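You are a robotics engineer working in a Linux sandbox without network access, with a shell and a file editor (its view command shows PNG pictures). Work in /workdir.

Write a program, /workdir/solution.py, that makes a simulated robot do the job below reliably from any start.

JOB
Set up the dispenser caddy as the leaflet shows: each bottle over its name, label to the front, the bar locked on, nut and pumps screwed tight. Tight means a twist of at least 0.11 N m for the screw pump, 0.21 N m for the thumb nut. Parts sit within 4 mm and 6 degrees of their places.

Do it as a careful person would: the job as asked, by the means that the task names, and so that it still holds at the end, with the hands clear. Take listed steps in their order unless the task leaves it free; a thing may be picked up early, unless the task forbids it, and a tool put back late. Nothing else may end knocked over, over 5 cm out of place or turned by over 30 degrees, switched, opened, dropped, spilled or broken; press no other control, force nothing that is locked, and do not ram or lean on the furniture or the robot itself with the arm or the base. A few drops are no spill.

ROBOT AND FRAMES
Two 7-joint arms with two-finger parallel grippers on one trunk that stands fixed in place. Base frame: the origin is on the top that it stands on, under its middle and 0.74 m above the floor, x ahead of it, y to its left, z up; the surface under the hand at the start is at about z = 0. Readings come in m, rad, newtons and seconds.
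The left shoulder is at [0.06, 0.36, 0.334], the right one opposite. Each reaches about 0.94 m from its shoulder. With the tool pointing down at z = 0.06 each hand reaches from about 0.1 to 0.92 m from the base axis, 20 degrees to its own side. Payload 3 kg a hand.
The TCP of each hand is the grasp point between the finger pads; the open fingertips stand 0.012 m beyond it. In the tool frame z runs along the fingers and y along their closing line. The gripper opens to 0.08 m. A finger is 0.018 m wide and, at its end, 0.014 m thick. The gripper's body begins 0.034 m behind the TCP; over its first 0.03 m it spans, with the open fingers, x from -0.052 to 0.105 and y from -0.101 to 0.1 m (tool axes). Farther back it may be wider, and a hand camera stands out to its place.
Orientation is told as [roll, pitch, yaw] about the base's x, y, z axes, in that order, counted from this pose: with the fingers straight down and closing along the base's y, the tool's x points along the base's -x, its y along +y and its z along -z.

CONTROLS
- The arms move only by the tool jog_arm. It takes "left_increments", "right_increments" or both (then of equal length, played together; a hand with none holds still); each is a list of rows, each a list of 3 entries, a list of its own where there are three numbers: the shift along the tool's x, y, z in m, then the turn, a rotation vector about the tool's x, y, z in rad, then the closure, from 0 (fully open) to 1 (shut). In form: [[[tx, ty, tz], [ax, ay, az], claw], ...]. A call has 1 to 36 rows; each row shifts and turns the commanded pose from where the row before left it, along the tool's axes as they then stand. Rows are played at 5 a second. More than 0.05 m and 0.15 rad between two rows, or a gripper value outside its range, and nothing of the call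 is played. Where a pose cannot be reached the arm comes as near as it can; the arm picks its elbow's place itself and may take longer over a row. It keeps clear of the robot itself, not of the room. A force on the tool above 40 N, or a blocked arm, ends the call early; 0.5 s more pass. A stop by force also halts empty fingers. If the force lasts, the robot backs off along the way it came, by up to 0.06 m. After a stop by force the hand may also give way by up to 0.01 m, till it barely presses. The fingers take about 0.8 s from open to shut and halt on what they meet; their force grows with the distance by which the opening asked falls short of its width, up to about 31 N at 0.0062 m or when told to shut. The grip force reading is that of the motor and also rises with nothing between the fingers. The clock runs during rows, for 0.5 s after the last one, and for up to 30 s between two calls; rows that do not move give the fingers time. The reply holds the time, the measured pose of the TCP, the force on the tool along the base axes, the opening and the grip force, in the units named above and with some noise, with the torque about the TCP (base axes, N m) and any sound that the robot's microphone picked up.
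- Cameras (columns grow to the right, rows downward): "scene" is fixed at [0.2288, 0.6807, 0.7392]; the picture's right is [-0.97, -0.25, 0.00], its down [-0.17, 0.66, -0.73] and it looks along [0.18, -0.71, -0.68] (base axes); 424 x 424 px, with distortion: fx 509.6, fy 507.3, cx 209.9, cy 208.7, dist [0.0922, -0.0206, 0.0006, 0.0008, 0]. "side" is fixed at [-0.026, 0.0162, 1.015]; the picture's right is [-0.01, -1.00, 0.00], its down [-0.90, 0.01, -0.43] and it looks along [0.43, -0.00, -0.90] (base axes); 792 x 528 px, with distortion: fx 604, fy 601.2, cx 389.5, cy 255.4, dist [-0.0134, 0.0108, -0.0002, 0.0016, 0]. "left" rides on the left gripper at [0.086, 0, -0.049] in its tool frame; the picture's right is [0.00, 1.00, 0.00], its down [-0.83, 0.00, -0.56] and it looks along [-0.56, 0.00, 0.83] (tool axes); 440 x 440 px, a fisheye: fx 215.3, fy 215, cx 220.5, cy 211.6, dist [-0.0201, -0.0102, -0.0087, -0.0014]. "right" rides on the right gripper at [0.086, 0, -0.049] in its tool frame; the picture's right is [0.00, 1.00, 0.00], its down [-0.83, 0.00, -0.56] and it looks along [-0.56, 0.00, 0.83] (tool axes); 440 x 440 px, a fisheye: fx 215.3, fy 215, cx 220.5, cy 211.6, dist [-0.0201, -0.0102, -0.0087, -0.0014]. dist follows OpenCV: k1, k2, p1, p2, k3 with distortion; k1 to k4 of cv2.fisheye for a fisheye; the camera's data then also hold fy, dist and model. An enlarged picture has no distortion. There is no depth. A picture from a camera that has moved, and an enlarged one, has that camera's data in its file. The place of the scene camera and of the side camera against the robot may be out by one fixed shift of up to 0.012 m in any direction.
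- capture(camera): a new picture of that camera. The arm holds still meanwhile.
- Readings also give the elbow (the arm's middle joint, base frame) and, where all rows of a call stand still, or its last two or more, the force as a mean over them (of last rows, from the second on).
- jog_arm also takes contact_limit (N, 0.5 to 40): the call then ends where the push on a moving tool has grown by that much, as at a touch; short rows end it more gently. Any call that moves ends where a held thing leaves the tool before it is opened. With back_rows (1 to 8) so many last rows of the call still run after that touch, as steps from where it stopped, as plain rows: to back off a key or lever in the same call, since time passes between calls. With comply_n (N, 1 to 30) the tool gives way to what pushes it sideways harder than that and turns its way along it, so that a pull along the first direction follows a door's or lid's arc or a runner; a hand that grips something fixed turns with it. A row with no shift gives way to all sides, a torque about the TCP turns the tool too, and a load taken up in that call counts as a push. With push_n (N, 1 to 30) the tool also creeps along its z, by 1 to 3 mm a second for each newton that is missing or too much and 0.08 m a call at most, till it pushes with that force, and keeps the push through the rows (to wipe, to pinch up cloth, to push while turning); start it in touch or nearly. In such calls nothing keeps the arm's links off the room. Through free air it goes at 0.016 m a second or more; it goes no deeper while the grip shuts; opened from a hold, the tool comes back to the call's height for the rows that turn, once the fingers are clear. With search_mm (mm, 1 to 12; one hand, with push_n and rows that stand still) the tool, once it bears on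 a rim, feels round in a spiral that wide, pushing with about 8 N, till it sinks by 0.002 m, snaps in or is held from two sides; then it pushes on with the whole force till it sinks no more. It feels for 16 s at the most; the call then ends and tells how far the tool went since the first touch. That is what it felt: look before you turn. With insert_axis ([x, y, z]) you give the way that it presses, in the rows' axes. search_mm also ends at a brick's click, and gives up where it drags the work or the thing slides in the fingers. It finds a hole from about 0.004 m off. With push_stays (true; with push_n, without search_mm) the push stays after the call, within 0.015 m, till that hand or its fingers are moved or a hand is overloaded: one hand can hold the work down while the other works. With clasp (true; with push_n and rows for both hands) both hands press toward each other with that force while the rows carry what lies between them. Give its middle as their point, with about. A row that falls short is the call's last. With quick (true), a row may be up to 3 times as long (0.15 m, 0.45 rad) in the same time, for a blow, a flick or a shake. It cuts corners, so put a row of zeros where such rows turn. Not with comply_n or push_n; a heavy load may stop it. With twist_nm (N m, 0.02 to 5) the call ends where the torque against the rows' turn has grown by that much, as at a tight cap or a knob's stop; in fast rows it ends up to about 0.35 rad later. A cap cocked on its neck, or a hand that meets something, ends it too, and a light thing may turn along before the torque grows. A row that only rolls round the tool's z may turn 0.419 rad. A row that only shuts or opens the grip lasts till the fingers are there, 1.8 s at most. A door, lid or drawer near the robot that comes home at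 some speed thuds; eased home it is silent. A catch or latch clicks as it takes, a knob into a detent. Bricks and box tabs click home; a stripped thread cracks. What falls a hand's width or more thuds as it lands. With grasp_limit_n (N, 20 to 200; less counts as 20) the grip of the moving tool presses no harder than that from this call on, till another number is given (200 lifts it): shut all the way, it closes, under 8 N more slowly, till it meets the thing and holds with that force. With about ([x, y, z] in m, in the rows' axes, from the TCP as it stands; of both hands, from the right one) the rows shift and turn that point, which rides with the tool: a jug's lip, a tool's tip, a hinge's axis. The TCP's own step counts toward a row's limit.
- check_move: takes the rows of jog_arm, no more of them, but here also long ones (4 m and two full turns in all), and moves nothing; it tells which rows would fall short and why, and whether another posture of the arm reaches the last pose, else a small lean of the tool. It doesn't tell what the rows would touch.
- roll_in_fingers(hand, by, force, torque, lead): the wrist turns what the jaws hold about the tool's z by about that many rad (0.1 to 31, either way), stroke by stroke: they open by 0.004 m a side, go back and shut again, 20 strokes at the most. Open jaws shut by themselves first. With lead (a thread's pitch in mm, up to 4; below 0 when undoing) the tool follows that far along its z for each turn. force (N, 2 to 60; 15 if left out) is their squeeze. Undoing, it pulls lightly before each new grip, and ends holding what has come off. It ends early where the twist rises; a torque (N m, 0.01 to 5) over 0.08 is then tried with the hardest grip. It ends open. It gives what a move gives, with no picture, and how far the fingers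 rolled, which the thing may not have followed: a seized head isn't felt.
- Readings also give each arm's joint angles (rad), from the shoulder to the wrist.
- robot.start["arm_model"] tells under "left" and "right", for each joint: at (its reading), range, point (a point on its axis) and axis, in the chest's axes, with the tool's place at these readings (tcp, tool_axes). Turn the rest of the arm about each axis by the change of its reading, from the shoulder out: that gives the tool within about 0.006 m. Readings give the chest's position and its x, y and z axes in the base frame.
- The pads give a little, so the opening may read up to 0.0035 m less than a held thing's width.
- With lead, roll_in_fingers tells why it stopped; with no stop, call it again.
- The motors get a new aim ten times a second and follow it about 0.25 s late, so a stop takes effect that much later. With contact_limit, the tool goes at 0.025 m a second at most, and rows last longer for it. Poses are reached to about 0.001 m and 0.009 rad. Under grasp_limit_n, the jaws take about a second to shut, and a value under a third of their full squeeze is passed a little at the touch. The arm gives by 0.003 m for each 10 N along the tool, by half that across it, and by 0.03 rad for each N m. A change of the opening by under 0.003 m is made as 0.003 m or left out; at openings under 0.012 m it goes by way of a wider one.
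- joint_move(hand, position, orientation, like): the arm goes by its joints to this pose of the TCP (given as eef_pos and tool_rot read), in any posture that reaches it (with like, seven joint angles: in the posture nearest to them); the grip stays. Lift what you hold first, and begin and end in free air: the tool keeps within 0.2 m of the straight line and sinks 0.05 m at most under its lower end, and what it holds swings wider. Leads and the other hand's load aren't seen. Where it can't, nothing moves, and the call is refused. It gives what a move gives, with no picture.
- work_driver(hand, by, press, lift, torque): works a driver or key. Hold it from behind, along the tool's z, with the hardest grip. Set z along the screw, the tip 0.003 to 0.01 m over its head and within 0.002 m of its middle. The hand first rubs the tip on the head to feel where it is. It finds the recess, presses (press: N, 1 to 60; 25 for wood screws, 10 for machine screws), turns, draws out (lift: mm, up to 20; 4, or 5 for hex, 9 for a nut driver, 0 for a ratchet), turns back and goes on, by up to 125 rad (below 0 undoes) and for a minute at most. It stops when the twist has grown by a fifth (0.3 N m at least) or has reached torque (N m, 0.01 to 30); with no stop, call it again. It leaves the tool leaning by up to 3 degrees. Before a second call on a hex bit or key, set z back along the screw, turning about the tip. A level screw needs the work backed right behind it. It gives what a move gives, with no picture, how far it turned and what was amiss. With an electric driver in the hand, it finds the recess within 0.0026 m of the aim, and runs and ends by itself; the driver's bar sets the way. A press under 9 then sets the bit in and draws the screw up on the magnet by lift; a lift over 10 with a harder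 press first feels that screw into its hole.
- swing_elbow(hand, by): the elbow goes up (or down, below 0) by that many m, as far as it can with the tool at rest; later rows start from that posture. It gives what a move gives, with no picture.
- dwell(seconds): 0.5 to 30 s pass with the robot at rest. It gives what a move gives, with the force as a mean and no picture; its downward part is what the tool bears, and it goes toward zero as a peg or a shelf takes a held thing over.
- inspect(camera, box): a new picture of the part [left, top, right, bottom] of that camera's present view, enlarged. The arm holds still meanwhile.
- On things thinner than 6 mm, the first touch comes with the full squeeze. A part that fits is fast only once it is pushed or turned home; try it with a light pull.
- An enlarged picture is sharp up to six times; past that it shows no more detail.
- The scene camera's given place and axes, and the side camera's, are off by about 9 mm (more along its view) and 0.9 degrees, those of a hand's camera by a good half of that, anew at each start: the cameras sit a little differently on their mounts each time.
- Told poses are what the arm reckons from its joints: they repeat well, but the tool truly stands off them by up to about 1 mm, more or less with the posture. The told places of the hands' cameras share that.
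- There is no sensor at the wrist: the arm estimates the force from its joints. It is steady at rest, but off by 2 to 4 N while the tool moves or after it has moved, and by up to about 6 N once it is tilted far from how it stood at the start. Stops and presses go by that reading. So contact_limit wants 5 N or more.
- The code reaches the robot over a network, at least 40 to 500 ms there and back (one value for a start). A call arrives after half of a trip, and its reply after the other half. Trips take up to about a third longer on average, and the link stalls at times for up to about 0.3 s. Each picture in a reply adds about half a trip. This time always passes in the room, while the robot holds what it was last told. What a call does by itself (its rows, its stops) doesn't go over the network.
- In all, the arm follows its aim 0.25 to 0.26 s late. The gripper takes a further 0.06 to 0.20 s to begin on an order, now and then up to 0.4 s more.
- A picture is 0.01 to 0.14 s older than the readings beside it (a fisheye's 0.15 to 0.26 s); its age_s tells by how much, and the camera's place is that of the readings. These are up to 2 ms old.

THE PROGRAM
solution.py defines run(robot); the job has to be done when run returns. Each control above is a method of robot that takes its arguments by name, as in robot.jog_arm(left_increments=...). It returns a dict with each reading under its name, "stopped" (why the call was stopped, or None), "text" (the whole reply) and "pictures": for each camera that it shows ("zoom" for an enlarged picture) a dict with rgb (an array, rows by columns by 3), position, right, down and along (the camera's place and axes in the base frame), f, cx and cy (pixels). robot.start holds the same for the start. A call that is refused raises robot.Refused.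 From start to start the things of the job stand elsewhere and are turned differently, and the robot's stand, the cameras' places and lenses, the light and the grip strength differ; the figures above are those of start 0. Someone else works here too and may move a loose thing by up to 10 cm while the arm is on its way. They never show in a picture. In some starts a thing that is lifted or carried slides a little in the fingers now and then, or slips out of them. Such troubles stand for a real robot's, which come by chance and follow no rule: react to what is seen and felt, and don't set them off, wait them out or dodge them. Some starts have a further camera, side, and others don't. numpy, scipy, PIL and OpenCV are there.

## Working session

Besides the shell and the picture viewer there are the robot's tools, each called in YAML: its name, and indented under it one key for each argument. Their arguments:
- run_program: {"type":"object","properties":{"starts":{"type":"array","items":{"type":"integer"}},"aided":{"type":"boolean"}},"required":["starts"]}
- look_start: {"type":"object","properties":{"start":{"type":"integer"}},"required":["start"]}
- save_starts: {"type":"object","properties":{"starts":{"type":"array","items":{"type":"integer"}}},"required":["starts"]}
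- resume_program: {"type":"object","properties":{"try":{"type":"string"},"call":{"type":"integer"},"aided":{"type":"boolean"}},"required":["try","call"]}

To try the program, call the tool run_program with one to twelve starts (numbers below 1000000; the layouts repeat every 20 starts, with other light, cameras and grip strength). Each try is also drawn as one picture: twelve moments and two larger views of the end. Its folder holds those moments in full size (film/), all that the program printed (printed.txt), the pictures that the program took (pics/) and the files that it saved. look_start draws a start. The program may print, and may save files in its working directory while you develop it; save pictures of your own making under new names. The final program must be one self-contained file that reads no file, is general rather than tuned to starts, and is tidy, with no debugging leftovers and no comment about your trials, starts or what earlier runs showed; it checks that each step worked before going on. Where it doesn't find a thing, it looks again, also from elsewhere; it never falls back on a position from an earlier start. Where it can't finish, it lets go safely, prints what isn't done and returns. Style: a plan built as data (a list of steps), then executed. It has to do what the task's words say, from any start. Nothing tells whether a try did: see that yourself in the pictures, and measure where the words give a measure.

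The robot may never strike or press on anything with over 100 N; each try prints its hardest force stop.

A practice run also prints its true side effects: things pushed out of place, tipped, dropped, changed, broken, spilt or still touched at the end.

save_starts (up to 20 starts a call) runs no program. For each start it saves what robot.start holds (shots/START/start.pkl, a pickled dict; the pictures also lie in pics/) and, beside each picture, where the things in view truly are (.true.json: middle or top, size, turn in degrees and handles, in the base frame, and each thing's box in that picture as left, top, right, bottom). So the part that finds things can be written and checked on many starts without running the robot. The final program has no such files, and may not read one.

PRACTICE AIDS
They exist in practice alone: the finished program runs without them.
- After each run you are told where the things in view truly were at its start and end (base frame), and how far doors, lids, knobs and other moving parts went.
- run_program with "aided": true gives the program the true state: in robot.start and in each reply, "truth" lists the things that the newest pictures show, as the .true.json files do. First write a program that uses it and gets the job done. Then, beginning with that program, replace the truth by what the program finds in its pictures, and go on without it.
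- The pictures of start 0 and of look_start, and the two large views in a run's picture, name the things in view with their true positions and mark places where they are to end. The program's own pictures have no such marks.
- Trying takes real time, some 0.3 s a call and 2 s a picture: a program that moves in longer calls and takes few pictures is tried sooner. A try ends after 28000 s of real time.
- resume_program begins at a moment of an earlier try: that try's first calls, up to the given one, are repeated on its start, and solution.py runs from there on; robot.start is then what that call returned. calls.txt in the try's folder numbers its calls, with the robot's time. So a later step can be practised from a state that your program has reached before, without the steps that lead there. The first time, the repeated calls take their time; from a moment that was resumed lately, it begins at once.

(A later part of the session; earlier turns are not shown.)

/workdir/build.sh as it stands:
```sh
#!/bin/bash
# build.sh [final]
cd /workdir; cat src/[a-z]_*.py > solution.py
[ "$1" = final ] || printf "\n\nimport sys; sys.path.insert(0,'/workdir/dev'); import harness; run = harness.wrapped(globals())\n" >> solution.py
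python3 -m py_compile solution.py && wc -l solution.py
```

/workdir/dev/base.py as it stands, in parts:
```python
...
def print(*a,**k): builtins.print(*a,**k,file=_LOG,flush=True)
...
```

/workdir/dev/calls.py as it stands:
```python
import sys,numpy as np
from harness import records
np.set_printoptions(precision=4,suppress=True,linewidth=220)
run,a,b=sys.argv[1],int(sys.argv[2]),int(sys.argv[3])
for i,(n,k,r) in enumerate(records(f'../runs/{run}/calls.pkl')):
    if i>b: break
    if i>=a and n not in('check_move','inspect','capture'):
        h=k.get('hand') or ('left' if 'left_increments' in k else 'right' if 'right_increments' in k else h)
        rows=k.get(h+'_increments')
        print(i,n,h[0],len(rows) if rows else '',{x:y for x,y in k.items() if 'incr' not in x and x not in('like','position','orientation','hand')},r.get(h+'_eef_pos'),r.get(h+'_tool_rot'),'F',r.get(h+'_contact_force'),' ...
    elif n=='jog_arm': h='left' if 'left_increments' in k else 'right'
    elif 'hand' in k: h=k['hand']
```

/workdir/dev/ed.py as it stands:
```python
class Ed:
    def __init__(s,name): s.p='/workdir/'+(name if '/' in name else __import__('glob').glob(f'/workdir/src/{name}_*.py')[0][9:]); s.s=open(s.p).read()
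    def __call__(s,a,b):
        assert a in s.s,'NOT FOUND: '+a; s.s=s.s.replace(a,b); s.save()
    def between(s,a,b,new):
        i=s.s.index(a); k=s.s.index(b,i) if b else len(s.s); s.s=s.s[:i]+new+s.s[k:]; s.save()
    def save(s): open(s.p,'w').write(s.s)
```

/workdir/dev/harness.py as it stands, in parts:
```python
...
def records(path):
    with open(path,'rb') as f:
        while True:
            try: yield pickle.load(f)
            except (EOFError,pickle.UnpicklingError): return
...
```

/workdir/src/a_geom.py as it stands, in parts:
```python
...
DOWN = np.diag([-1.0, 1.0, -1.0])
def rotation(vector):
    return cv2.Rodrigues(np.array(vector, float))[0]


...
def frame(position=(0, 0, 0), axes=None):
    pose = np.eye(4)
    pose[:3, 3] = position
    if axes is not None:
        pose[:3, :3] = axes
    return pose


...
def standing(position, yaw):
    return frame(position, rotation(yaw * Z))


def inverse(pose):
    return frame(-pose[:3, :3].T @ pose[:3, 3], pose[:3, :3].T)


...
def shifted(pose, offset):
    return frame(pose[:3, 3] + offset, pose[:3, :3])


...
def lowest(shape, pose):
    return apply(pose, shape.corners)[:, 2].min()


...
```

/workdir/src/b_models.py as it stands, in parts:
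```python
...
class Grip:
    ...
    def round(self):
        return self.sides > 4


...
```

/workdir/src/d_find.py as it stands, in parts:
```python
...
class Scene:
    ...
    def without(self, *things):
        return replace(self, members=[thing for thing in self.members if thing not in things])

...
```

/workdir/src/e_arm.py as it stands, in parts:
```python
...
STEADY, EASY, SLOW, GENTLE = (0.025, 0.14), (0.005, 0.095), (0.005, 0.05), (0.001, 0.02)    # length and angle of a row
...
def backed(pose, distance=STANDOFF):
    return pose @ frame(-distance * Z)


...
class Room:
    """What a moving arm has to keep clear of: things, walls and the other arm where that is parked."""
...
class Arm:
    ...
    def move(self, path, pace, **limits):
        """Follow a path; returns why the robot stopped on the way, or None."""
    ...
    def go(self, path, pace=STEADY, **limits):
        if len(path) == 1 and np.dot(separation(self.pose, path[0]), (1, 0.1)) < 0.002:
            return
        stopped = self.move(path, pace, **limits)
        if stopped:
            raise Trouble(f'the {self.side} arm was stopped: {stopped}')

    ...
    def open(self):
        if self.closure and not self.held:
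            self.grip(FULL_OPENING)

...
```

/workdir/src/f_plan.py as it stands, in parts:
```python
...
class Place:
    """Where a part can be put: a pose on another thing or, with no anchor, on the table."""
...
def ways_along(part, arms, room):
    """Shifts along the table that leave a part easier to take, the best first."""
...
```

```bash
cd /workdir
awk '{n=substr($0,2,4)+0} n>=1020 && n<=1153' runs/044_start46/log.txt | grep -v "label" | cut -c1-210; grep -A16 -m1 BUG runs/044_start46/log.txt | cut -c1-160
```

```text
[1026  1692 1762]  refit caddy s0.6 m0.78 o0.72 d [ 0.1 -0.3  0. ] [ 0.  0. -0.] [379.3   0.   -0. ] y-68 t0.0 err[ 0.3 -1.  15.5] dy1 T0
[1026  1692 1763]  refit pump s0.4 m0.87 o0.61 d [-0.2  0.1  0.2] [0.  0.  0.8] [369.5  24.3 109.3] y113 t0.0 err[-0.5 -1.3 -0.2] dy-0 T0
[1038  1716 1788]  refit caddy s0.6 m0.76 o0.70 d [-0.3  0.8  0. ] [ 0.   0.  -0.2] [379.    0.9  -0. ] y-69 t0.0 err[ 0.  -0.1 15.5] dy0 T0
[1038  1716 1789]  refit pump s0.2 m0.87 o0.56 d [ 0.3 -0.4  0.1] [ 0.   0.  -4.6] [369.8  24.7 107.6] y-63 t0.0 err[ 0.1 -0.2 -0.9] dy1 T0
[1040  1716 1790] TURN pump right 0.6 12.51
[1047  1728 1796]  refit caddy s0.6 m0.77 o0.72 d [ 0.1 -0.5  0. ] [0.  0.  0.2] [379.1   0.3  -0. ] y-68 t0.0 err[ 0.1 -0.7 15.5] dy1 T0
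[1047  1728 1797]  refit pump s0.5 m0.84 o0.64 d [-0.1  0.2 -0.1] [ 0.   0.  -0.9] [369.4  24.7 107.9] y-64 t0.0 err[-0.4 -0.1 -0.6] dy-0 T0
[1058  1748 1814]  refit caddy s0.6 m0.80 o0.67 d [0.3 0.2 0. ] [ 0.  0. -0.] [379.4   0.5  -0. ] y-68 t0.0 err[ 0.4 -0.5 15.5] dy1 T0
[1058  1748 1814]  refit pump s0.5 m0.87 o0.68 d [0.  0.1 0.2] [0.  0.  3.5] [369.9  24.7 108.1] y-69 t0.0 err[ 0.7 -0.3 -0.4] dy-1 T0
[1058  1748 1814] ## done: screw a pump tight on the conditioner
[1072  1765 1835]  locate pump v2 s0.5 m0.63 o0.65 sc15 [ 348.3 -434.4   14.5] y175 t90.0 err[-1.4 -1.1  0.1] dy-0 T90
[1075  1765 1857] PICK pump right spot[ 4.4  1.9 14.7] z[-0.89 -0.38  0.26] x[-0.24 -0.1  -0.97] out [ 0.  0. 40.]
[1081  1794 1861]  refit pump s0.4 m0.57 o0.73 d [1.3 0.5 0. ] [0.  0.  0.1] [ 349.6 -433.9   14.5] y175 t90.0 err[-0.1 -0.6  0.1] dy-0 T90
[1091  1808 1872]  refit pump s-0.2 m0.21 o0.59 d [-0.  -0.2  0.6] [ 0. -0. -0.] [ 461.2 -484.7   40.2] y180 t90.1 err[ 0.1 -0.1  0.8] dy1 T90
[1091  1808 1872] ## trouble: the pump is not where it was
[1115  1857 1937]  refit pump s0.4 m0.59 o0.64 d [ 0.2 -0.8  0.6] [ 8.3  4.8 -0.1] [ 461.4 -484.7   39.9] y-157 t81.9 err[ 0.  -0.6 -0.4] dy15 T87
[1119  1862 1949]    > jog_arm r [0.4609, -0.4685, 0.02] [3.5, 0.3, 1.4] stopped in row 24 (right hand): CONTACT
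[1123  1871 1954]  refit pump s0.2 m0.50 o0.64 d [ 0.5 -0.3 -0.1] [-0. -0.  0.] [ 461.3 -484.7   39.1] y-180 t89.8 err[ 0.4 -0.2  0.6] dy3 T92
[1123  1871 1954] SET pump False z 24.7 on ('table', array([ 0.46, -0.48,  0.01]), np.float64(0.0))
[1128  1880 1971]  refit pump s0.2 m0.49 o0.72 d [ 0.1 -0.2 -0.8] [-1.7  5.  -0.2] [ 510.1 -360.4   38.5] y174 t91.8 err[-0.2 -0.9  1.4] dy-2 T92
[1128  1880 1971] SET pump False z 24.0 on ('table', array([ 0.51, -0.36,  0.01]), np.float64(0.0))
[1134  1892 1990]  refit pump s0.6 m0.71 o0.66 d [-1.1 -0.7  0.8] [-3.6 -3.  -0.3] [ 322.5 -504.3   40.3] y106 t86.9 err[-1.8 -0.7  1.7] dy15 T90
[1134  1892 1990] SET pump False z 25.8 on ('table', array([ 0.32, -0.5 ,  0.01]), np.float64(0.0))
[1134  1892 1990] ## trouble: the pump cannot be put down
[1153  1927 2042] ## trouble: matmul: Input operand 1 has a mismatch in its core dimension 0, with gufunc signature (n?,k),(k,m?)->(n?,m?) (size 3 is different from 4)
[1153  1927 2042] BUG Traceback (most recent call last):
[1153  1927 2042] BUG Traceback (most recent call last):
  File "solution.py", line 2205, in carry_out
    job.recover()
    ~~~~~~~~~~~^^
  File "solution.py", line 2161, in recover
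    self.empty_hands()
    ~~~~~~~~~~~~~~~~^^
  File "solution.py", line 2167, in empty_hands
    self.deliver(arm)
    ~~~~~~~~~~~~^^^^^
  File "solution.py", line 1980, in deliver
    place, route = next(((place, route) for place, route in routes
                   ~~~~^^^^^^^^^^^^^^^^^^^^^^^^^^^^^^^^^^^^^^^^^^^
                         if route and arm.reaches(place.pose @ arm.grasp)), (None, None))
                         ^^^^^^^^^^^^^^^^^^^^^^^^^^^^^^^^^^^^^^^^^^^^^^^^^^^^^^^^^^^^^^^^
  File "solution.py", line 1980, in <genexpr>
    place, route = next(((place, route) for place, route in routes
```

```bash
cd /workdir && awk '{n=substr($0,2,4)+0} n>=235 && n<=345' runs/044_start40/log.txt | grep -v "label" | cut -c1-230
```

```text
[ 247   492  607]  refit body wash bottle s0.7 m0.94 o0.77 d [-1. -0.  0.] [0.2 0.1 0.1] [407.4  16.5 137.8] y-84 t0.4 err[-0.7 -0.9 -0.2] dy-1 T0
[ 247   492  607]  refit caddy s0.8 m0.86 o0.85 d [ 0.3 -0.9  0. ] [ 0.  0. -0.] [403.2  59.1   0. ] y-83 t0.0 err[-0.8  0.1  1. ] dy-0 T0
[ 251   500  618]  refit body wash bottle s0.6 m0.80 o0.73 d [ 0.1  0.  -0.2] [0. 0. 0.] [408.3  15.   35.2] y-83 t0.1 err[-0.6 -1.   0.2] dy0 T0
[ 251   500  618]  refit caddy s0.8 m0.86 o0.77 d [ 0.1 -0.7  0. ] [0.  0.  0.1] [403.3  58.4   0. ] y-83 t0.0 err[-0.7 -0.6  1. ] dy-0 T0
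[ 255   507  632]    > jog_arm l [0.4098, 0.014, 0.0927] [-0.9, -0.5, 0.4] stopped in row 30 (left hand): CONTACT
[ 255   514  632] SET body wash bottle True z -0.4 on caddy
[ 271   540  648]  locate body wash bottle v2 s0.5 m0.88 o0.69 sc48 [409.4  14.8   8. ] y-83 t0.0 err[-0.6 -1.2  0. ] dy-0 T0
[ 281   561  662]  locate bar v2 s0.9 m0.90 o0.80 sc83 [301.6  85.3  12. ] y-88 t0.0 err[-0.4 -0.7  0. ] dy0 T0
[ 281   561  663] NO PICK bar
[ 281   561  664] NO PICK bar
[ 288   578  677]    > jog_arm l [0.302, 0.079, 0.0303] [0.3, -0.6, 0.3] stopped in row 17 (left hand): CONTACT
[ 289   582  678]    > jog_arm l [0.2992, 0.0778, 0.0304] [-0.5, -1.6, -1.2] stops so far: 1, the hardest at 40 N | stopped in row 2 (left hand): the force on the tool passed its limit at 40 N (the readings are from after the stop
[ 289   584  678] ## trouble: the left arm was stopped: stopped in row 2 (left hand): the force on the tool passed its limit at 40 N (the readings are from after the stop); the commanded pose is now the measured one
[ 290   584  679]    > dwell r [0.3596, -0.3593, 0.5599] [0.2, 0.3, 0.0] stops so far: 1, the hardest at 40 N
[ 291   586  680]    > jog_arm l [0.2993, 0.0778, 0.0303] [-0.5, -1.6, -1.2] stops so far: 1, the hardest at 40 N
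[ 292   587  680]    > dwell r [0.3597, -0.3593, 0.5599] [0.2, 0.5, 0.1] stops so far: 1, the hardest at 40 N
[ 293   589  682]    > jog_arm l [0.2995, 0.078, 0.101] [-0.6, -1.3, 0.0] stops so far: 1, the hardest at 40 N
[ 294   593  683]    > joint_move l [0.3482, 0.2535, 0.2073] [-0.5, -1.1, -0.8] stops so far: 1, the hardest at 40 N
[ 295   595  684]    > joint_move l [0.4, 0.4197, 0.3597] [-0.1, -1.2, -0.9] stops so far: 1, the hardest at 40 N
[ 296   597  685]    > jog_arm l [0.4001, 0.4196, 0.3596] [-0.4, -1.2, -1.5] stops so far: 1, the hardest at 40 N
[ 297   599  686]    > dwell r [0.3597, -0.3593, 0.5599] [0.2, 0.4, 0.0] stops so far: 1, the hardest at 40 N
[ 298   600  686]    > dwell r [0.3597, -0.3593, 0.5599] [0.2, 0.4, 0.1] stops so far: 1, the hardest at 40 N
[ 300   602  688]    > joint_move l [0.3998, 0.1295, 0.36] [-1.1, -1.0, -0.2] stops so far: 1, the hardest at 40 N
[ 301   605  689]    > dwell r [0.3597, -0.3592, 0.5599] [0.2, 0.4, 0.1] stops so far: 1, the hardest at 40 N
[ 303   607  691]    > joint_move l [0.4369, 0.3701, 0.4453] [-0.8, -1.0, 0.4] stops so far: 1, the hardest at 40 N
[ 304   610  692]    > joint_move l [0.3199, 0.5605, 0.52] [-0.2, -1.0, -1.2] stops so far: 1, the hardest at 40 N
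[ 305   612  693]    > joint_move r [0.3991, -0.3799, 0.3599] [-0.7, -0.4, 1.1] stops so far: 1, the hardest at 40 N
[ 306   615  694]    > dwell r [0.3992, -0.3798, 0.3599] [-0.6, -0.5, 1.1] stops so far: 1, the hardest at 40 N
[ 308   616  696]    > joint_move r [0.3997, -0.1197, 0.3598] [-0.1, -0.3, 0.3] stops so far: 1, the hardest at 40 N
[ 309   619  696]    > dwell r [0.3997, -0.1197, 0.3598] [-0.2, -0.8, 0.4] stops so far: 1, the hardest at 40 N
[ 312   621  703]    > joint_move r [0.3826, -0.0554, 0.2649] [-0.1, -1.0, 1.0] stops so far: 1, the hardest at 40 N
[ 313   627  704]    > joint_move r [0.3477, -0.0267, 0.1938] [0.9, 0.0, -0.1] stops so far: 1, the hardest at 40 N
[ 314   630  705]    > dwell r [0.3478, -0.0267, 0.1939] [0.9, 0.1, -0.1] stops so far: 1, the hardest at 40 N
[ 318   632  707]    > joint_move r [0.3842, 0.0614, 0.2014] [-0.9, 0.0, -0.9] stops so far: 1, the hardest at 40 N
[ 319   636  708]    > joint_move r [0.4132, 0.1317, 0.1932] [-0.1, -1.1, 1.5] stops so far: 1, the hardest at 40 N
[ 320   638  709]    > dwell r [0.4131, 0.1317, 0.1932] [-0.2, -1.1, 1.6] stops so far: 1, the hardest at 40 N
[ 322   639  714]  locate bar v2 s0.9 m0.93 o0.84 sc88 [302.8  86.1  12. ] y-88 t0.0 err[0.8 0.1 0. ] dy0 T0
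[ 322   639  715] NO PICK bar
[ 322   639  718] NO PICK bar
[ 323   639  725]    > joint_move r [0.4953, -0.1315, 0.428] [0.3, 0.4, -0.3] stops so far: 1, the hardest at 40 N
[ 324   652  726]    > joint_move r [0.3595, -0.3604, 0.5603] [0.1, 0.0, -0.5] stops so far: 1, the hardest at 40 N
[ 328   655  728]    > jog_arm l [0.3203, 0.5603, 0.5197] [-0.4, -1.0, -0.8] stops so far: 1, the hardest at 40 N
[ 329   660  729]    > dwell r [0.3597, -0.3603, 0.5603] [0.1, 0.0, -0.4] stops so far: 1, the hardest at 40 N
[ 330   662  730]    > joint_move l [0.4458, 0.4063, 0.3732] [-0.5, -0.6, -0.5] stops so far: 1, the hardest at 40 N
[ 331   664  731]    > joint_move l [0.4199, 0.2229, 0.2252] [-0.2, -0.1, -1.8] stops so far: 1, the hardest at 40 N
[ 332   666  732]    > joint_move l [0.2838, 0.1349, 0.0997] [0.1, 0.7, 0.2] stops so far: 1, the hardest at 40 N
[ 333   668  733]    > jog_arm l [0.3149, 0.083, 0.0988] [-1.0, 0.3, -0.8] stops so far: 1, the hardest at 40 N
[ 334   669  735]    > jog_arm l [0.2964, 0.0785, 0.032] [0.1, -0.2, -0.6] stops so far: 2, the hardest at 40 N | stopped in row 16 (left hand): the force on the tool passed its limit at 40 N (the readings are from after the stop)
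[ 335   674  739]    > jog_arm l [0.2235, 0.0447, 0.0318] [2.1, 0.5, 5.5] stops so far: 2, the hardest at 40 N
[ 336   678  741]    > jog_arm l [0.2391, 0.0499, 0.0983] [-1.2, -2.1, -0.7] stops so far: 2, the hardest at 40 N
[ 336   682  741] DRAW left [0.3  0.08 0.03] [-0.24 -0.06 -0.97] [-73. -33.   0.]
[ 338   682  744]    > joint_move l [0.3423, 0.0999, 0.1934] [-1.5, -0.8, -0.2] stops so far: 2, the hardest at 40 N
[ 339   688  745]    > jog_arm l [0.3423, 0.0999, 0.1932] [-1.5, -0.8, -0.2] stops so far: 2, the hardest at 40 N
[ 340   690  745]    > dwell r [0.3597, -0.3603, 0.5603] [0.1, 0.5, -0.4] stops so far: 2, the hardest at 40 N
[ 341   692  746]    > dwell r [0.3597, -0.3603, 0.5603] [0.2, 0.5, -0.5] stops so far: 2, the hardest at 40 N
[ 345   693  749]    > joint_move l [0.3151, -0.033, 0.193] [0.4, -0.5, -0.9] stops so far: 2, the hardest at 40 N
```

```bash
cd /workdir/dev && cat show.py | head -20 | cut -c1-200; OMP_NUM_THREADS=1 python3 show.py 044_start46 1090 1114 -m; grep table ../runs/044_start46/log.txt | head -3
```

```text
"""show.py RUN call... : zoom pictures (with true things drawn) -> v/a.png ; -r raw"""
import sys; sys.path.insert(0,'/workdir/dev')
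from bench import *
A=sys.argv[1:]; raw='-r' in A; mark='-m' in A; A=[a for a in A if a[0]!='-']; run='/workdir/runs/'+A[0]; C=list(map(int,A[1:])); V,M=views_of(run,min(C)-6,max(C)+2); mounts(run,M); ims=[]
for c in C:
    v=max((v for v in V if v.i<=c),key=lambda v:v.i); w=v if raw or not v.detail else v.detail
    im=draw(w,[t for t in true_items(v.truth) if t.name!='leaflet'] if mark else [],sc=1); im=cv2.resize(im,(400,400),interpolation=cv2.INTER_AREA); cv2.putText(im,f'{v.i}{v.side[0]}',(3,14),0,.5,(0,2
cv2.imwrite('/workdir/dev/v/a.png',grid(ims,min(4,len(ims))))
[  17    25   19] table 0.65 -0.662 0.78
[  91   150  231] table 0.654 -0.654 0.701
[  91   150  351] ## done: find the things on the table
```

View /workdir/dev/v/a.png

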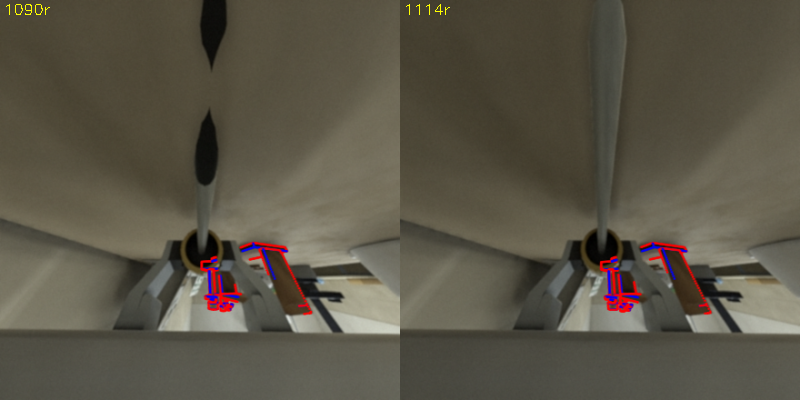

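```bash
cd /workdir && awk '{n=substr($0,2,4)+0} n>=345' runs/044_start40/log.txt | grep -v "label\|stops so far: 2, the hardest at 40 N$\|refit\|TURN" | sed 's/stops so far: 2, the hardest at 40 N | //' | cut -c1-190; awk '{n=substr($0,2,4)+0} n>=1235 && n<=1250' runs/044_start40/log.txt | grep refit | cut -c1-200
```

```text
[ 348   699  753]  locate bar v2 s0.9 m0.93 o0.79 sc129 [240.1  56.2  12. ] y-88 t0.0 err[ 0.1 -0.8  0. ] dy0 T0
[ 351   699  755] PICK bar left spot[6. 0. 4.] z[ 0.  0. -1.] x[-1.  0.  0.] out [ 0.  0. 30.]
[ 378   750  800]    > jog_arm l [0.4048, 0.05, 0.1018] [-1.6, -2.1, 0.8] stopped in row 36 (left hand): CONTACT
[ 378   758  800] SET bar True z -0.4 on caddy
[ 393   783  819]  locate bar v2 s0.7 m0.92 o0.84 sc104 [403.2  55.8  98. ] y-82 t0.0 err[-0.8 -0.2  0. ] dy1 T0
[ 393   783  819] ## done: lay the bar over the necks and the stud
[ 404   800  833]  locate nut v2 s0.8 m0.86 o0.69 sc13 [ 252.4 -116.8    0. ] y9 t0.0 err[-0.6 -0.8 -0.5] dy103 T0
[ 407   800  841] PICK nut left spot[ 0.3  0.6 16.9] z[-0.13 -0.22 -0.97] x[ 0.48  0.84 -0.26] out [ 0.  0. 30.]
[ 434   853  889]    > jog_arm l [0.4175, -0.0521, 0.129] [-0.8, -1.2, -0.9] stopped in row 17 (left hand): CONTACT
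[ 434   857  889] SET nut True z 1.1 on caddy
[ 449   880  903]  locate nut v2 s0.4 m0.92 o0.60 sc7 [417.  -52.6 109.8] y-83 t0.0 err[-1.  -0.6 -1.7] dy-45 T0
[ 715  1448 1386]    > jog_arm l [0.418, -0.0525, 0.1181] [-0.5, -1.5, 0.9] stopped in row 18 (left hand): the torque grew by the amount asked; the commanded pose is now the measured one
[ 735  1484 1410]    > jog_arm l [0.417, -0.0528, 0.1186] [0.6, 0.4, -0.9] stopped in row 4 (left hand): the torque grew by the amount asked; the commanded pose is now the measured one
[ 755  1515 1437]    > jog_arm l [0.4169, -0.0528, 0.119] [-2.0, -2.6, 0.5] stopped in row 5 (left hand): the torque grew by the amount asked; the commanded pose is now the measured one
[ 761  1526 1445] ## done: screw the nut tight
[ 773  1544 1459]  locate pump v2 s0.8 m0.87 o0.68 sc35 [ 435.9 -245.3   94. ] y-84 t0.0 err[-0.7 -0.2 -0.5] dy0 T0
[ 779  1559 1469] PICK pump right spot[ 0.   0.  18.5] z[ 0.  0. -1.] x[ 0.5  -0.87  0.  ] out [  0.   0. 108.]
[ 806  1609 1526]    > jog_arm r [0.3939, 0.1539, 0.1316] [-0.9, 0.3, -0.3] stopped in row 22 (right hand): CONTACT
[ 806  1615 1526] SET pump True z -0.4 on caddy
[ 822  1638 1542]  locate pump v2 s0.6 m0.78 o0.73 sc18 [393.9 154.5 113.7] y-81 t0.0 err[ 0.3  0.1 -0.8] dy-0 T0
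[ 922  1837 1731] ## done: screw a pump tight on the shampoo
[ 935  1860 1751]  locate pump v2 s0.5 m0.68 o0.52 sc9 [ 409.4 -177.9   14.5] y18 t90.0 err[ 6.2 -7.9 -9.9] dy-1 T90
[ 935  1860 1762] NO PICK pump
[ 935  1860 1786] NO PICK pump
[ 935  1860 1792] ## trouble: there is no way to take the pump and put it down
[ 966  1945 1835]  locate pump v2 s0.5 m0.66 o0.73 sc16 [ 470.4 -363.4   14.5] y69 t90.0 err[-1.   0.8  0.1] dy-0 T90
[ 969  1945 1845] PICK pump right spot[ 7.6  3.2 20.8] z[-0.8  -0.34 -0.5 ] x[-0.46 -0.2   0.87] out [ 0.  0. 40.]
[ 998  2019 1899]    > jog_arm r [0.4252, -0.1721, 0.1146] [-0.8, 2.9, 2.0] stopped in row 18 (right hand): CONTACT
[ 998  2024 1899] SET pump True z -0.8 on pump stand
[1015  2053 1920]  locate pump v2 s0.8 m0.86 o0.70 sc32 [ 428.7 -179.3   94. ] y96 t0.0 err[-0.7  0.6 -0.5] dy1 T0
[1018  2053 1927] PICK pump right spot[ 0.   0.  18.5] z[ 0.  0. -1.] x[0.5  0.87 0.  ] out [  0.   0. 108.]
[1044  2109 1983]    > jog_arm r [0.4108, 0.0149, 0.1321] [-0.2, 0.4, 0.5] stopped in row 22 (right hand): CONTACT
[1044  2114 1983] SET pump True z 0.3 on caddy
[1059  2139 2003]  locate pump v2 s0.3 m0.82 o0.68 sc7 [409.3  16.1 113.5] y-81 t0.0 err[-0.3  0.8 -1. ] dy1 T0
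[1163  2343 2195] ## done: screw a pump tight on the body wash
[1175  2363 2219]  locate pump v2 s0.5 m0.73 o0.71 sc15 [ 402.3 -168.7   24.3] y19 t89.6 err[-1.   0.3 -0.5] dy0 T90
[1180  2390 2241] PICK pump left spot[  5.3   7.5 -32.5] z[-0.56 -0.79  0.26] x[-0.15 -0.21 -0.97] out [-17. -10.  43.]
[1208  2453 2287] SET pump True z -3.1 on ('table', array([0.48, 0.4 , 0.02]), np.float64(0.0))
[1223  2479 2304]  locate pump v2 s0.6 m0.74 o0.63 sc25 [476.5 403.8  17.4] y-45 t89.9 err[-2.5 -1.1  1.1] dy1 T90
[1226  2479 2315] PICK pump left spot[ 5.4  4.  22.7] z[-0.56 -0.43 -0.71] x[ 0.56  0.43 -0.71] out [ 0.  0. 40.]
[1249  2529 2340] ## trouble: the pump stand is not where it was
[1284  2606 2408]    > jog_arm l [0.4558, -0.1657, 0.1176] [2.1, -1.3, 0.2] stopped in row 19 (left hand): CONTACT
[1284  2611 2408] SET pump True z 0.7 on pump stand
[1300  2635 2424]  locate pump v2 s0.7 m0.85 o0.69 sc32 [ 453.5 -174.9   94. ] y54 t0.0 err[-1.5 -0.1 -0.5] dy-0 T0
[1303  2635 2431] PICK pump left spot[ 0.   0.  18.5] z[ 0.  0. -1.] x[0. 1. 0.] out [  0.   0. 108.]
[1330  2696 2475]    > jog_arm l [0.4019, 0.0846, 0.1324] [-0.5, 0.2, 0.2] stopped in row 19 (left hand): CONTACT
[1330  2701 2475] SET pump True z -0.1 on caddy
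[1345  2725 2491]  locate pump v2 s0.0 m0.87 o0.65 sc0 [401.4  84.3 114. ] y-79 t0.0 err[-0.1 -0.4 -0.5] dy2 T0
[1446  2923 2635] ## done: screw a pump tight on the conditioner
[1461  2953 2649] ## done: check the finished caddy
[1462  2955 2650] END
[1249  2529 2340]  refit pump s-0.1 m0.84 o0.80 d [-1.5 -4.5  0.4] [ -0.8   0.2 -12.5] [ 426.6 -183.5  197.8] y24 t0.7 err[-4.9 -3.7  0.4] dy-25 T0
[1249  2529 2340]  refit pump stand s0.9 m0.98 o0.90 d [16.8  3.5  0. ] [ 0.  0. -7.] [ 451.9 -240.3    0. ] y89 t0.0 err[-1.1 -0.3  0. ] dy-180 T0
```

View /workdir/runs/044_start40/film.png

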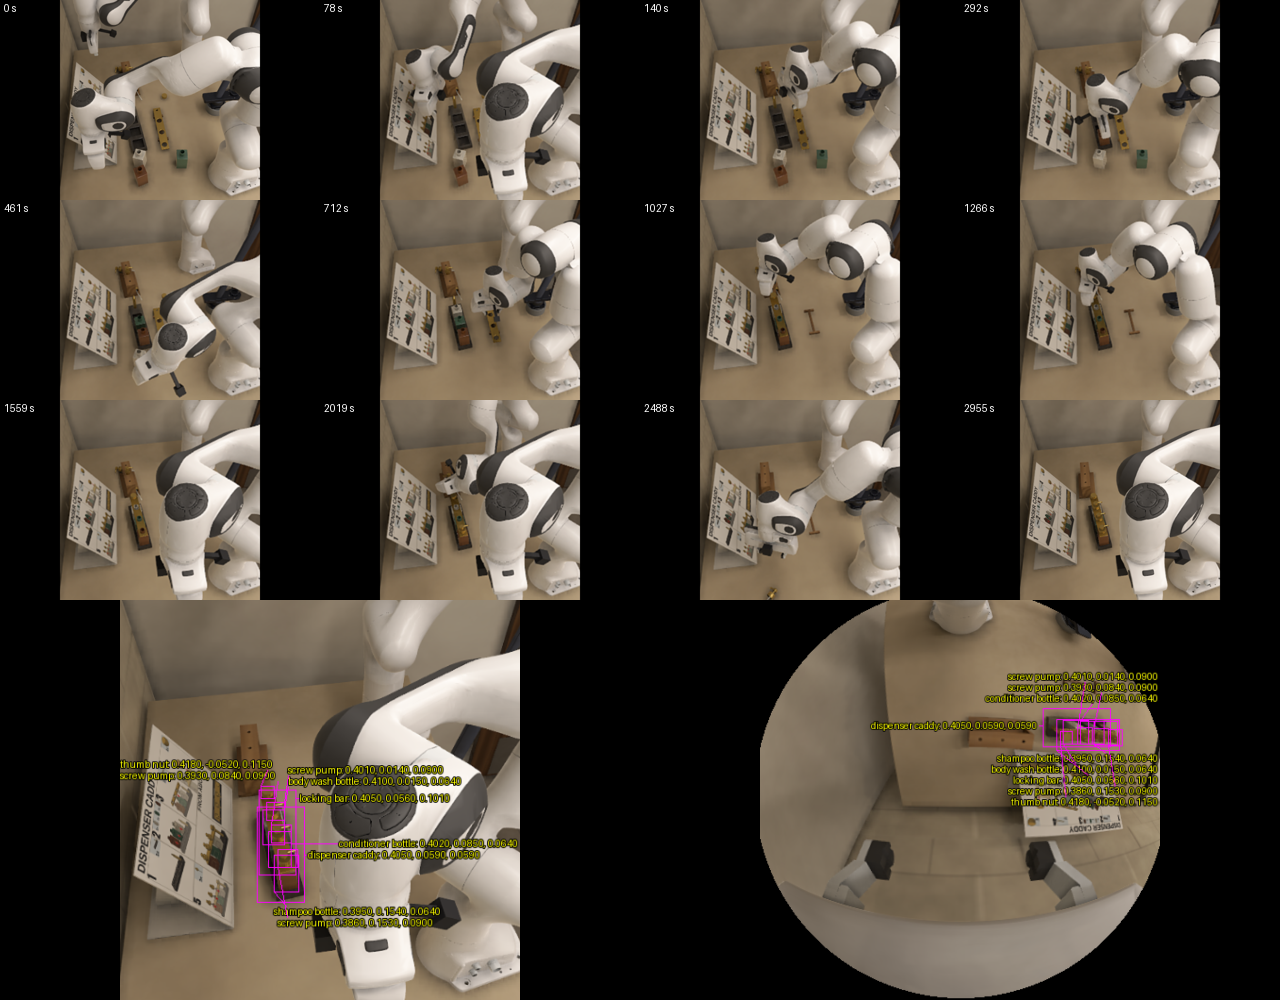

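```bash
cd /workdir/dev && cat moved.py | cut -c1-220; cat > trace.py <<'EOF'
"""trace.py RUN name : truth of one thing whenever it changes"""
import sys,harness,numpy as np
last=None
for i,(n,k,r) in enumerate(harness.records('/workdir/runs/'+sys.argv[1]+'/calls.pkl')):
    for t in r.get('truth') or []:
        if t['name']==sys.argv[2] and r.get('pictures'):
            v=np.r_[t['centre'],t['yaw']/1000]
            if last is None or np.abs(v-last).max()>float(sys.argv[3]) : print(i,t['centre'],t['yaw'],t['tilt']); last=v
EOF
python3 trace.py 044_start40 'bar rest' .003;  python3 trace.py 044_start40 'dispenser caddy' .004; python3 trace.py 044_start40 'pump stand' .003
```

```text
import sys,glob,numpy as np
from harness import records
for p in sorted(glob.glob('../runs/0[23]*/calls.pkl')):
    last={}; out=[]; held=-99
    for i,(n,k,r) in enumerate(records(p)):
        if max(r.get('left_finger_force',0),r.get('right_finger_force',0))>8: held=i; hp=[r[h+'_eef_pos'] for h in('left','right') if r[h+'_finger_force']>8]; last={a:b for a,b in last.items() if np.linalg.norm(np.subtra
        if r.get('pictures') and r.get('truth') and i>held:
            for t in r['truth']:
                nm=t['name']
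                if nm=='screw pump': continue
                if nm in last:
                    d=np.linalg.norm(np.subtract(t['centre'],last[nm][0])[:2]); a=(t['yaw']-last[nm][1]+180)%360-180
                    if d>.012: out.append(f"{nm} {last[nm][2]}-{i} t{r.get('t',0):.0f} {d*1e3:.0f}mm {a:.0f}deg")
                last[nm]=t['centre'],t['yaw'],i
    if out: print(p[8:19],out[:5])
0 [0.303, 0.08, 0.006] -88.0 0
342 [0.242, 0.051, 0.006] -88.0 0
0 [0.432, 0.071, 0.059] -83.0 0
23 [0.404, 0.059, 0.059] -83.0 0
0 [0.437, -0.245, 0.047] -84.0 0
1248 [0.453, -0.24, 0.047] -91.0 0
```

```bash
cd /workdir/dev && sed -i "s#runs/0\[23\]\*#runs/0[2-9]*#" moved.py && OMP_NUM_THREADS=1 timeout 500 python3 moved.py | cut -c1-250
```

```text
028_start18 ['dispenser caddy 471-504 t0 16mm -4deg', 'shampoo bottle 471-504 t0 15mm -4deg', 'conditioner bottle 471-504 t0 16mm -4deg', 'locking bar 471-504 t0 16mm -4deg']
028_start9/ ['thumb nut 432-435 t0 289mm 1deg', 'thumb nut 435-440 t0 435mm 12deg']
030_start17 ['shampoo bottle 268-273 t0 257mm 109deg', 'dispenser caddy 808-939 t0 85mm -48deg', 'shampoo bottle 808-939 t0 162mm -47deg', 'conditioner bottle 808-939 t0 106mm -46deg', 'leaflet 808-942 t0 56mm -6deg']
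030_start19 ['dispenser caddy 491-635 t0 33mm -16deg', 'shampoo bottle 491-635 t0 61mm -16deg', 'conditioner bottle 491-635 t0 42mm -16deg', 'leaflet 491-635 t0 15mm -1deg', 'dispenser caddy 671-712 t0 41mm -23deg']
031_start0/ ['pump stand 1314-1328 t0 21mm -9deg']
031_start19 ['thumb nut 393-396 t0 260mm -1deg', 'thumb nut 396-400 t0 89mm 10deg']
035_start10 ['locking bar 0-15 t0 89mm 0deg']
036_start20 ['pump stand 1132-1198 t0 21mm -8deg']
036_start25 ['dispenser caddy 531-540 t0 190mm 165deg', 'shampoo bottle 531-540 t0 379mm 165deg', 'conditioner bottle 531-540 t0 241mm 165deg', 'body wash bottle 531-540 t0 102mm 165deg', 'locking bar 531-540 t0 183mm 165deg']
036_start26 ['dispenser caddy 18-24 t0 85mm -1deg']
036_start35 ['thumb nut 531-534 t0 290mm 0deg', 'thumb nut 534-539 t0 437mm -1deg', 'thumb nut 659-662 t0 289mm -1deg', 'thumb nut 662-667 t0 438mm -1deg', 'thumb nut 792-795 t0 289mm 0deg']
044_start40 ['dispenser caddy 17-23 t0 30mm 0deg', 'locking bar 322-342 t0 68mm 0deg', 'bar rest 322-342 t0 68mm 0deg', 'pump stand 1189-1248 t0 17mm -7deg']
```

```bash
cd /workdir/dev && cat > /tmp/e1.py <<'EOF'
from ed import Ed
e=Ed('e')
e('''        self.move([backed(hand, 0.01), backed(hand, -0.006)], SLOW, contact_limit=7)
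        self.go([shifted(self.pose, shift)], SLOW, push_n=8)
''','''        if not self.move([backed(hand, 0.008)], SLOW, contact_limit=10):
            self.move([backed(hand, -0.006)], GENTLE, contact_limit=7)
        self.move([backed(self.pose, -0.002)], GENTLE)
        self.go([shifted(self.pose, shift)], SLOW, push_n=8)
''')
f=Ed('f')
f('''def ways_along(part, arms, room):
    """Shifts along the table that leave a part easier to take, the best first."""''','''def ways_along(part, arms, room, reach):
    """Shifts along the table, up to some reach, that leave a part easier to take; the best first."""''')
f('''range(1, 36):''','''range(1, round(reach / 0.008) + 1):''')
f('''        pose = standing(spot, yaw) @ DOWN @ inverse(grasp)
        yield Place(shifted(pose, max(-lowest(part.shape, pose), 0.018) * Z), slack=0.02)''','''        pose = frame(spot, rotation(yaw * Z) @ DOWN) @ inverse(grasp)
        yield Place(shifted(pose, max(-lowest(part.shape, pose), 0.018) * Z), slack=0.02, aimed=False)''')
f('''    slack: float = 0.003        # how much higher the part may come to rest
''','''    slack: float = 0.003        # how much higher the part may come to rest
    aimed: bool = True          # whether it matters just how the part sits in the fingers
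''')
g=Ed('g')
g('''        flat = [Place(spot @ shifted(pose, lift * Z), cost=400 * lift) for pose, lift in zip(rolled, lifts) for spot in spots]
''','''        flat = [Place(spot @ shifted(pose, lift * Z), slack=0.012, aimed=False, cost=400 * lift)
                for pose, lift in zip(rolled, lifts) for spot in spots]
''')
g('''enumerate(place.stops[1:] + place.stops[-1:]):''','''enumerate(place.stops[1:] + place.stops[-1:] if place.aimed else ()):''')
g('''        """Slide a part that lies where it cannot be taken into the open."""
        room = Room(self.scene.without(part))
''','''        """Slide a part that lies where it cannot be taken into the open; the bar not far, as its rest goes along."""
        room, reach = Room(self.scene.without(part)), 0.04 if part is self.bar else 0.28
''')
g('''ways_along(part, self.arms, room)[:8]''','''ways_along(part, self.arms, room, reach)[:8]''')
EOF
PYTHONPATH=. python3 /tmp/e1.py && cd .. && ./build.sh && grep -n "ways_along" dev/*.py | cut -c1-120; ls runs/044_start40/state_2* runs/044_start46/state_10*; echo "044_start40 281 1" > dev/resume.txt
```

```text
2230 solution.py
dev/d9.py:4:    j,part,room,done=dropped(seed); W=ways_along(part,j.arms,room); T=list(touches_on(part))
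runs/044_start40/state_213.pkl
runs/044_start40/state_225.pkl
runs/044_start40/state_271.pkl
runs/044_start40/state_281.pkl
runs/044_start46/state_102.pkl
runs/044_start46/state_1058.pkl
runs/044_start46/state_1072.pkl
```

resume_program:
  try: "044_start40"
  call: 281
  aided: true

```text
start 40: the program ran to its end; ended at 884 s after 166 calls; force stops 2, the hardest at 40 N; side effects: none; picture: runs/045_start40/film.png
truly, at the start (base frame, m): dispenser caddy middle [0.432, 0.071, 0.059], turned -83.0 degrees; shampoo bottle middle [0.422, 0.335, 0.056], turned 16.0 degrees; conditioner bottle middle [0.237, 0.285, 0.056], turned -98.0 degrees; body wash bottle middle [0.419, 0.258, 0.056], turned -114.0 degrees; locking bar middle [0.302, 0.086, 0.015], turned -88.0 degrees; screw pump middle [0.405, -0.15, 0.021], turned 19.0 degrees; screw pump middle [0.428, -0.246, 0.076], turned -84.0 degrees; screw pump middle [0.457, -0.35, 0.011], turned 69.0 degrees; thumb nut middle [0.253, -0.116, 0.011], turned -94.0 degrees; pump stand middle [0.437, -0.245, 0.047], turned -84.0 degrees; leaflet middle [0.617, 0.033, 0.133], turned -91.0 degrees; bar rest middle [0.303, 0.08, 0.006], turned -88.0 degrees
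truly, at the end (base frame, m): dispenser caddy middle [0.404, 0.059, 0.059], turned -83.0 degrees; shampoo bottle middle [0.392, 0.155, 0.064], turned -83.0 degrees; conditioner bottle middle [0.401, 0.085, 0.064], turned -83.0 degrees; body wash bottle middle [0.41, 0.016, 0.064], turned -83.0 degrees; locking bar middle [0.404, 0.057, 0.101], turned -83.0 degrees; screw pump middle [0.405, -0.15, 0.021], turned 19.0 degrees; screw pump middle [0.428, -0.246, 0.076], turned -84.0 degrees; screw pump middle [0.457, -0.35, 0.011], turned 69.0 degrees; thumb nut middle [0.253, -0.116, 0.011], turned -94.0 degrees
32 trouble: the left arm was stopped: stopped in row 2 (left hand): the force on the tool passed its limit at 40 N (the readings are from after the stop); the commanded pose is now the measured one
```

```bash
cd /workdir && grep -v "label\|the hardest at 40 N$\|refit\|TURN" runs/045_start40/log.txt | cut -c1-250; cd dev; python3 calls.py 045_start40 27 33 | cut -c1-260;  python3 trace.py 045_start40 'bar rest' .002; python3 - <<'EOF'
import harness
R=list(harness.records('/workdir/runs/045_start40/calls.pkl'))
for i in (31,32): print(R[i][1]['left_increments'][:3],R[i][2]['t'],R[i][2]['text'][-300:])
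EOF
```

```text
[   0   562    0] ## done: find the things on the table
[  17   588   18]  locate bar v2 s0.9 m0.93 o0.81 sc88 [302.8  86.2  12. ] y-88 t0.0 err[0.8 0.2 0. ] dy0 T0
[  17   588   19] NO PICK bar
[  17   588   20] NO PICK bar
[  30   619   39]    > jog_arm l [0.3032, 0.0801, 0.03] [-1.0, -1.3, 1.4] stopped in row 11 (left hand): CONTACT
[  32   624   42]    > jog_arm l [0.3028, 0.0798, 0.0304] [-0.8, -0.5, -0.3] stops so far: 1, the hardest at 40 N | stopped in row 2 (left hand): the force on the tool passed its limit at 40 N (the readings are from after the stop); the commanded pos
[  32   625   42] ## trouble: the left arm was stopped: stopped in row 2 (left hand): the force on the tool passed its limit at 40 N (the readings are from after the stop); the commanded pose is now the measured one
[  65   681   85]  locate bar v2 s0.9 m0.93 o0.83 sc87 [302.8  86.1  12. ] y-88 t0.0 err[0.8 0.1 0. ] dy0 T0
[  65   681   85] NO PICK bar
[  65   681   86] NO PICK bar
[  78   711  106]    > jog_arm l [0.2967, 0.0786, 0.0322] [-0.9, -1.3, -0.7] stops so far: 2, the hardest at 40 N | stopped in row 11 (left hand): the force on the tool passed its limit at 40 N (the readings are from after the stop); the commanded po
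[  81   722  113] DRAW left [0.3  0.08 0.03] [-0.24 -0.06 -0.97] [-27. -29.   0.]
[  94   741  129]  locate bar v2 s0.9 m0.94 o0.79 sc125 [278.4  59.1  12. ] y-88 t0.0 err[-0.6  0.1  0. ] dy0 T0
[  94   741  129] NO PICK bar
[  94   741  131] NO PICK bar
[ 102   762  143]    > jog_arm l [0.2791, 0.0528, 0.0303] [-0.1, -0.6, -0.3] stops so far: 2, the hardest at 40 N | stopped in row 10 (left hand): CONTACT
[ 105   773  151] DRAW left [0.28 0.05 0.03] [ 0.  0. -1.] [-14. -38.   0.]
[ 117   788  161]  locate bar v2 s0.9 m0.93 o0.77 sc123 [266.9  25.2  12. ] y-88 t0.0 err[-0.1 -0.8  0. ] dy0 T0
[ 120   788  164] PICK bar left spot[6. 0. 4.] z[ 0.  0. -1.] x[-1.  0.  0.] out [ 0.  0. 30.]
[ 148   840  202]    > jog_arm l [0.405, 0.0503, 0.102] [-1.7, -0.9, 0.3] stops so far: 2, the hardest at 40 N | stopped in row 35 (left hand): CONTACT
[ 148   848  202] SET bar True z -0.5 on caddy
[ 163   873  218]  locate bar v2 s0.7 m0.92 o0.81 sc104 [403.9  56.3  98. ] y-83 t0.0 err[-0.1 -0.7  0. ] dy0 T0
[ 163   873  218] ## done: lay the bar over the necks and the stud
[ 166   884  222] END
27 joint_move l  {} [0.3923, 0.1879, 0.1998] [0.002, 0.002, 0.002] F [0.6, -0.9, -0.5] T [0.2, 0.11, -0.1] w 0.0 19.4 
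28 joint_move l  {} [0.3021, 0.0799, 0.1] [0.002, 0.002, 0.0] F [0.3, -0.5, 0.3] T [0.12, 0.0, -0.01] w 0.0 19.2 
29 jog_arm l 13 {'contact_limit': 10} [0.3045, 0.0803, 0.0374] [0.0, 0.002, 0.0] F [-0.1, -0.1, -0.2] T [-0.02, -0.31, 0.07] w 0.0 19.4 
30 jog_arm l 14 {'contact_limit': 7} [0.3032, 0.0801, 0.03] [-0.002, -0.005, 0.0] F [-1.0, -1.3, 1.4] T [0.19, -0.11, -0.05] w 0.0 18.9 stopped in row 11 (left hand): the force
31 jog_arm l 3 {} [0.3033, 0.08, 0.0299] [-0.002, -0.005, 0.0] F [-2.0, 0.1, 6.0] T [0.26, -0.18, 0.05] w 0.0 18.9 
32 jog_arm l 8 {'push_n': 8} [0.3028, 0.0798, 0.0304] [0.0, -0.003, 0.0] F [-0.8, -0.5, -0.3] T [0.29, -0.25, 0.03] w 0.0 0.1 stopped in row 2 (left hand): the force 
33 dwell l  {'seconds': 1} [0.3029, 0.0797, 0.0302] [0.0, -0.003, 0.0] F [-0.5, -0.4, 0.1] T [0.18, -0.22, -0.04] w 0.0 0.0 
0 [0.303, 0.08, 0.006] -88.0 0
88 [0.279, 0.054, 0.006] -88.0 0
111 [0.267, 0.02, 0.006] -88.0 0
[[[0.0, 0.0, 0.000667], [0.0, 0.0, 0.0], 1.0], [[0.0, 0.0, 0.000667], [0.0, 0.0, 0.0], 1.0], [[0.0, 0.0, 0.000667], [0.0, 0.0, 0.0], 1.0]] 623.8 _finger_force: 0.0
right_joint angles: [-0.002, -0.745, 0.0, 2.15, 0.002, 1.735, -0.003]
right_elbow: [-0.094, -0.3601, 0.622]
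left joints allow a turn about the tool's z of: [5.411, -2.094]
chest position: [0.0, -0.0001, 0.3341]
chest axes: [[1.0, 0.0, 0.0001], [0.0, 1.0, 0.0], [-0.0001, 0.0, 1.0]]
[[[0.003402, -0.003664, -1e-05], [0.0, 0.0, 0.0], 1.0], [[0.003402, -0.003664, -1e-05], [0.0, 0.0, 0.0], 1.0], [[0.003402, -0.003664, -1e-05], [0.0, 0.0, 0.0], 1.0]] 625.1 
chest position: [0.0, -0.0001, 0.3341]
chest axes: [[1.0, 0.0, 0.0], [0.0, 1.0, 0.0], [0.0, 0.0, 1.0]]
stops so far: 1, the hardest at 40 N
stopped in row 2 (left hand): the force on the tool passed its limit at 40 N (the readings are from after the stop); the commanded pose is now the measured one
```

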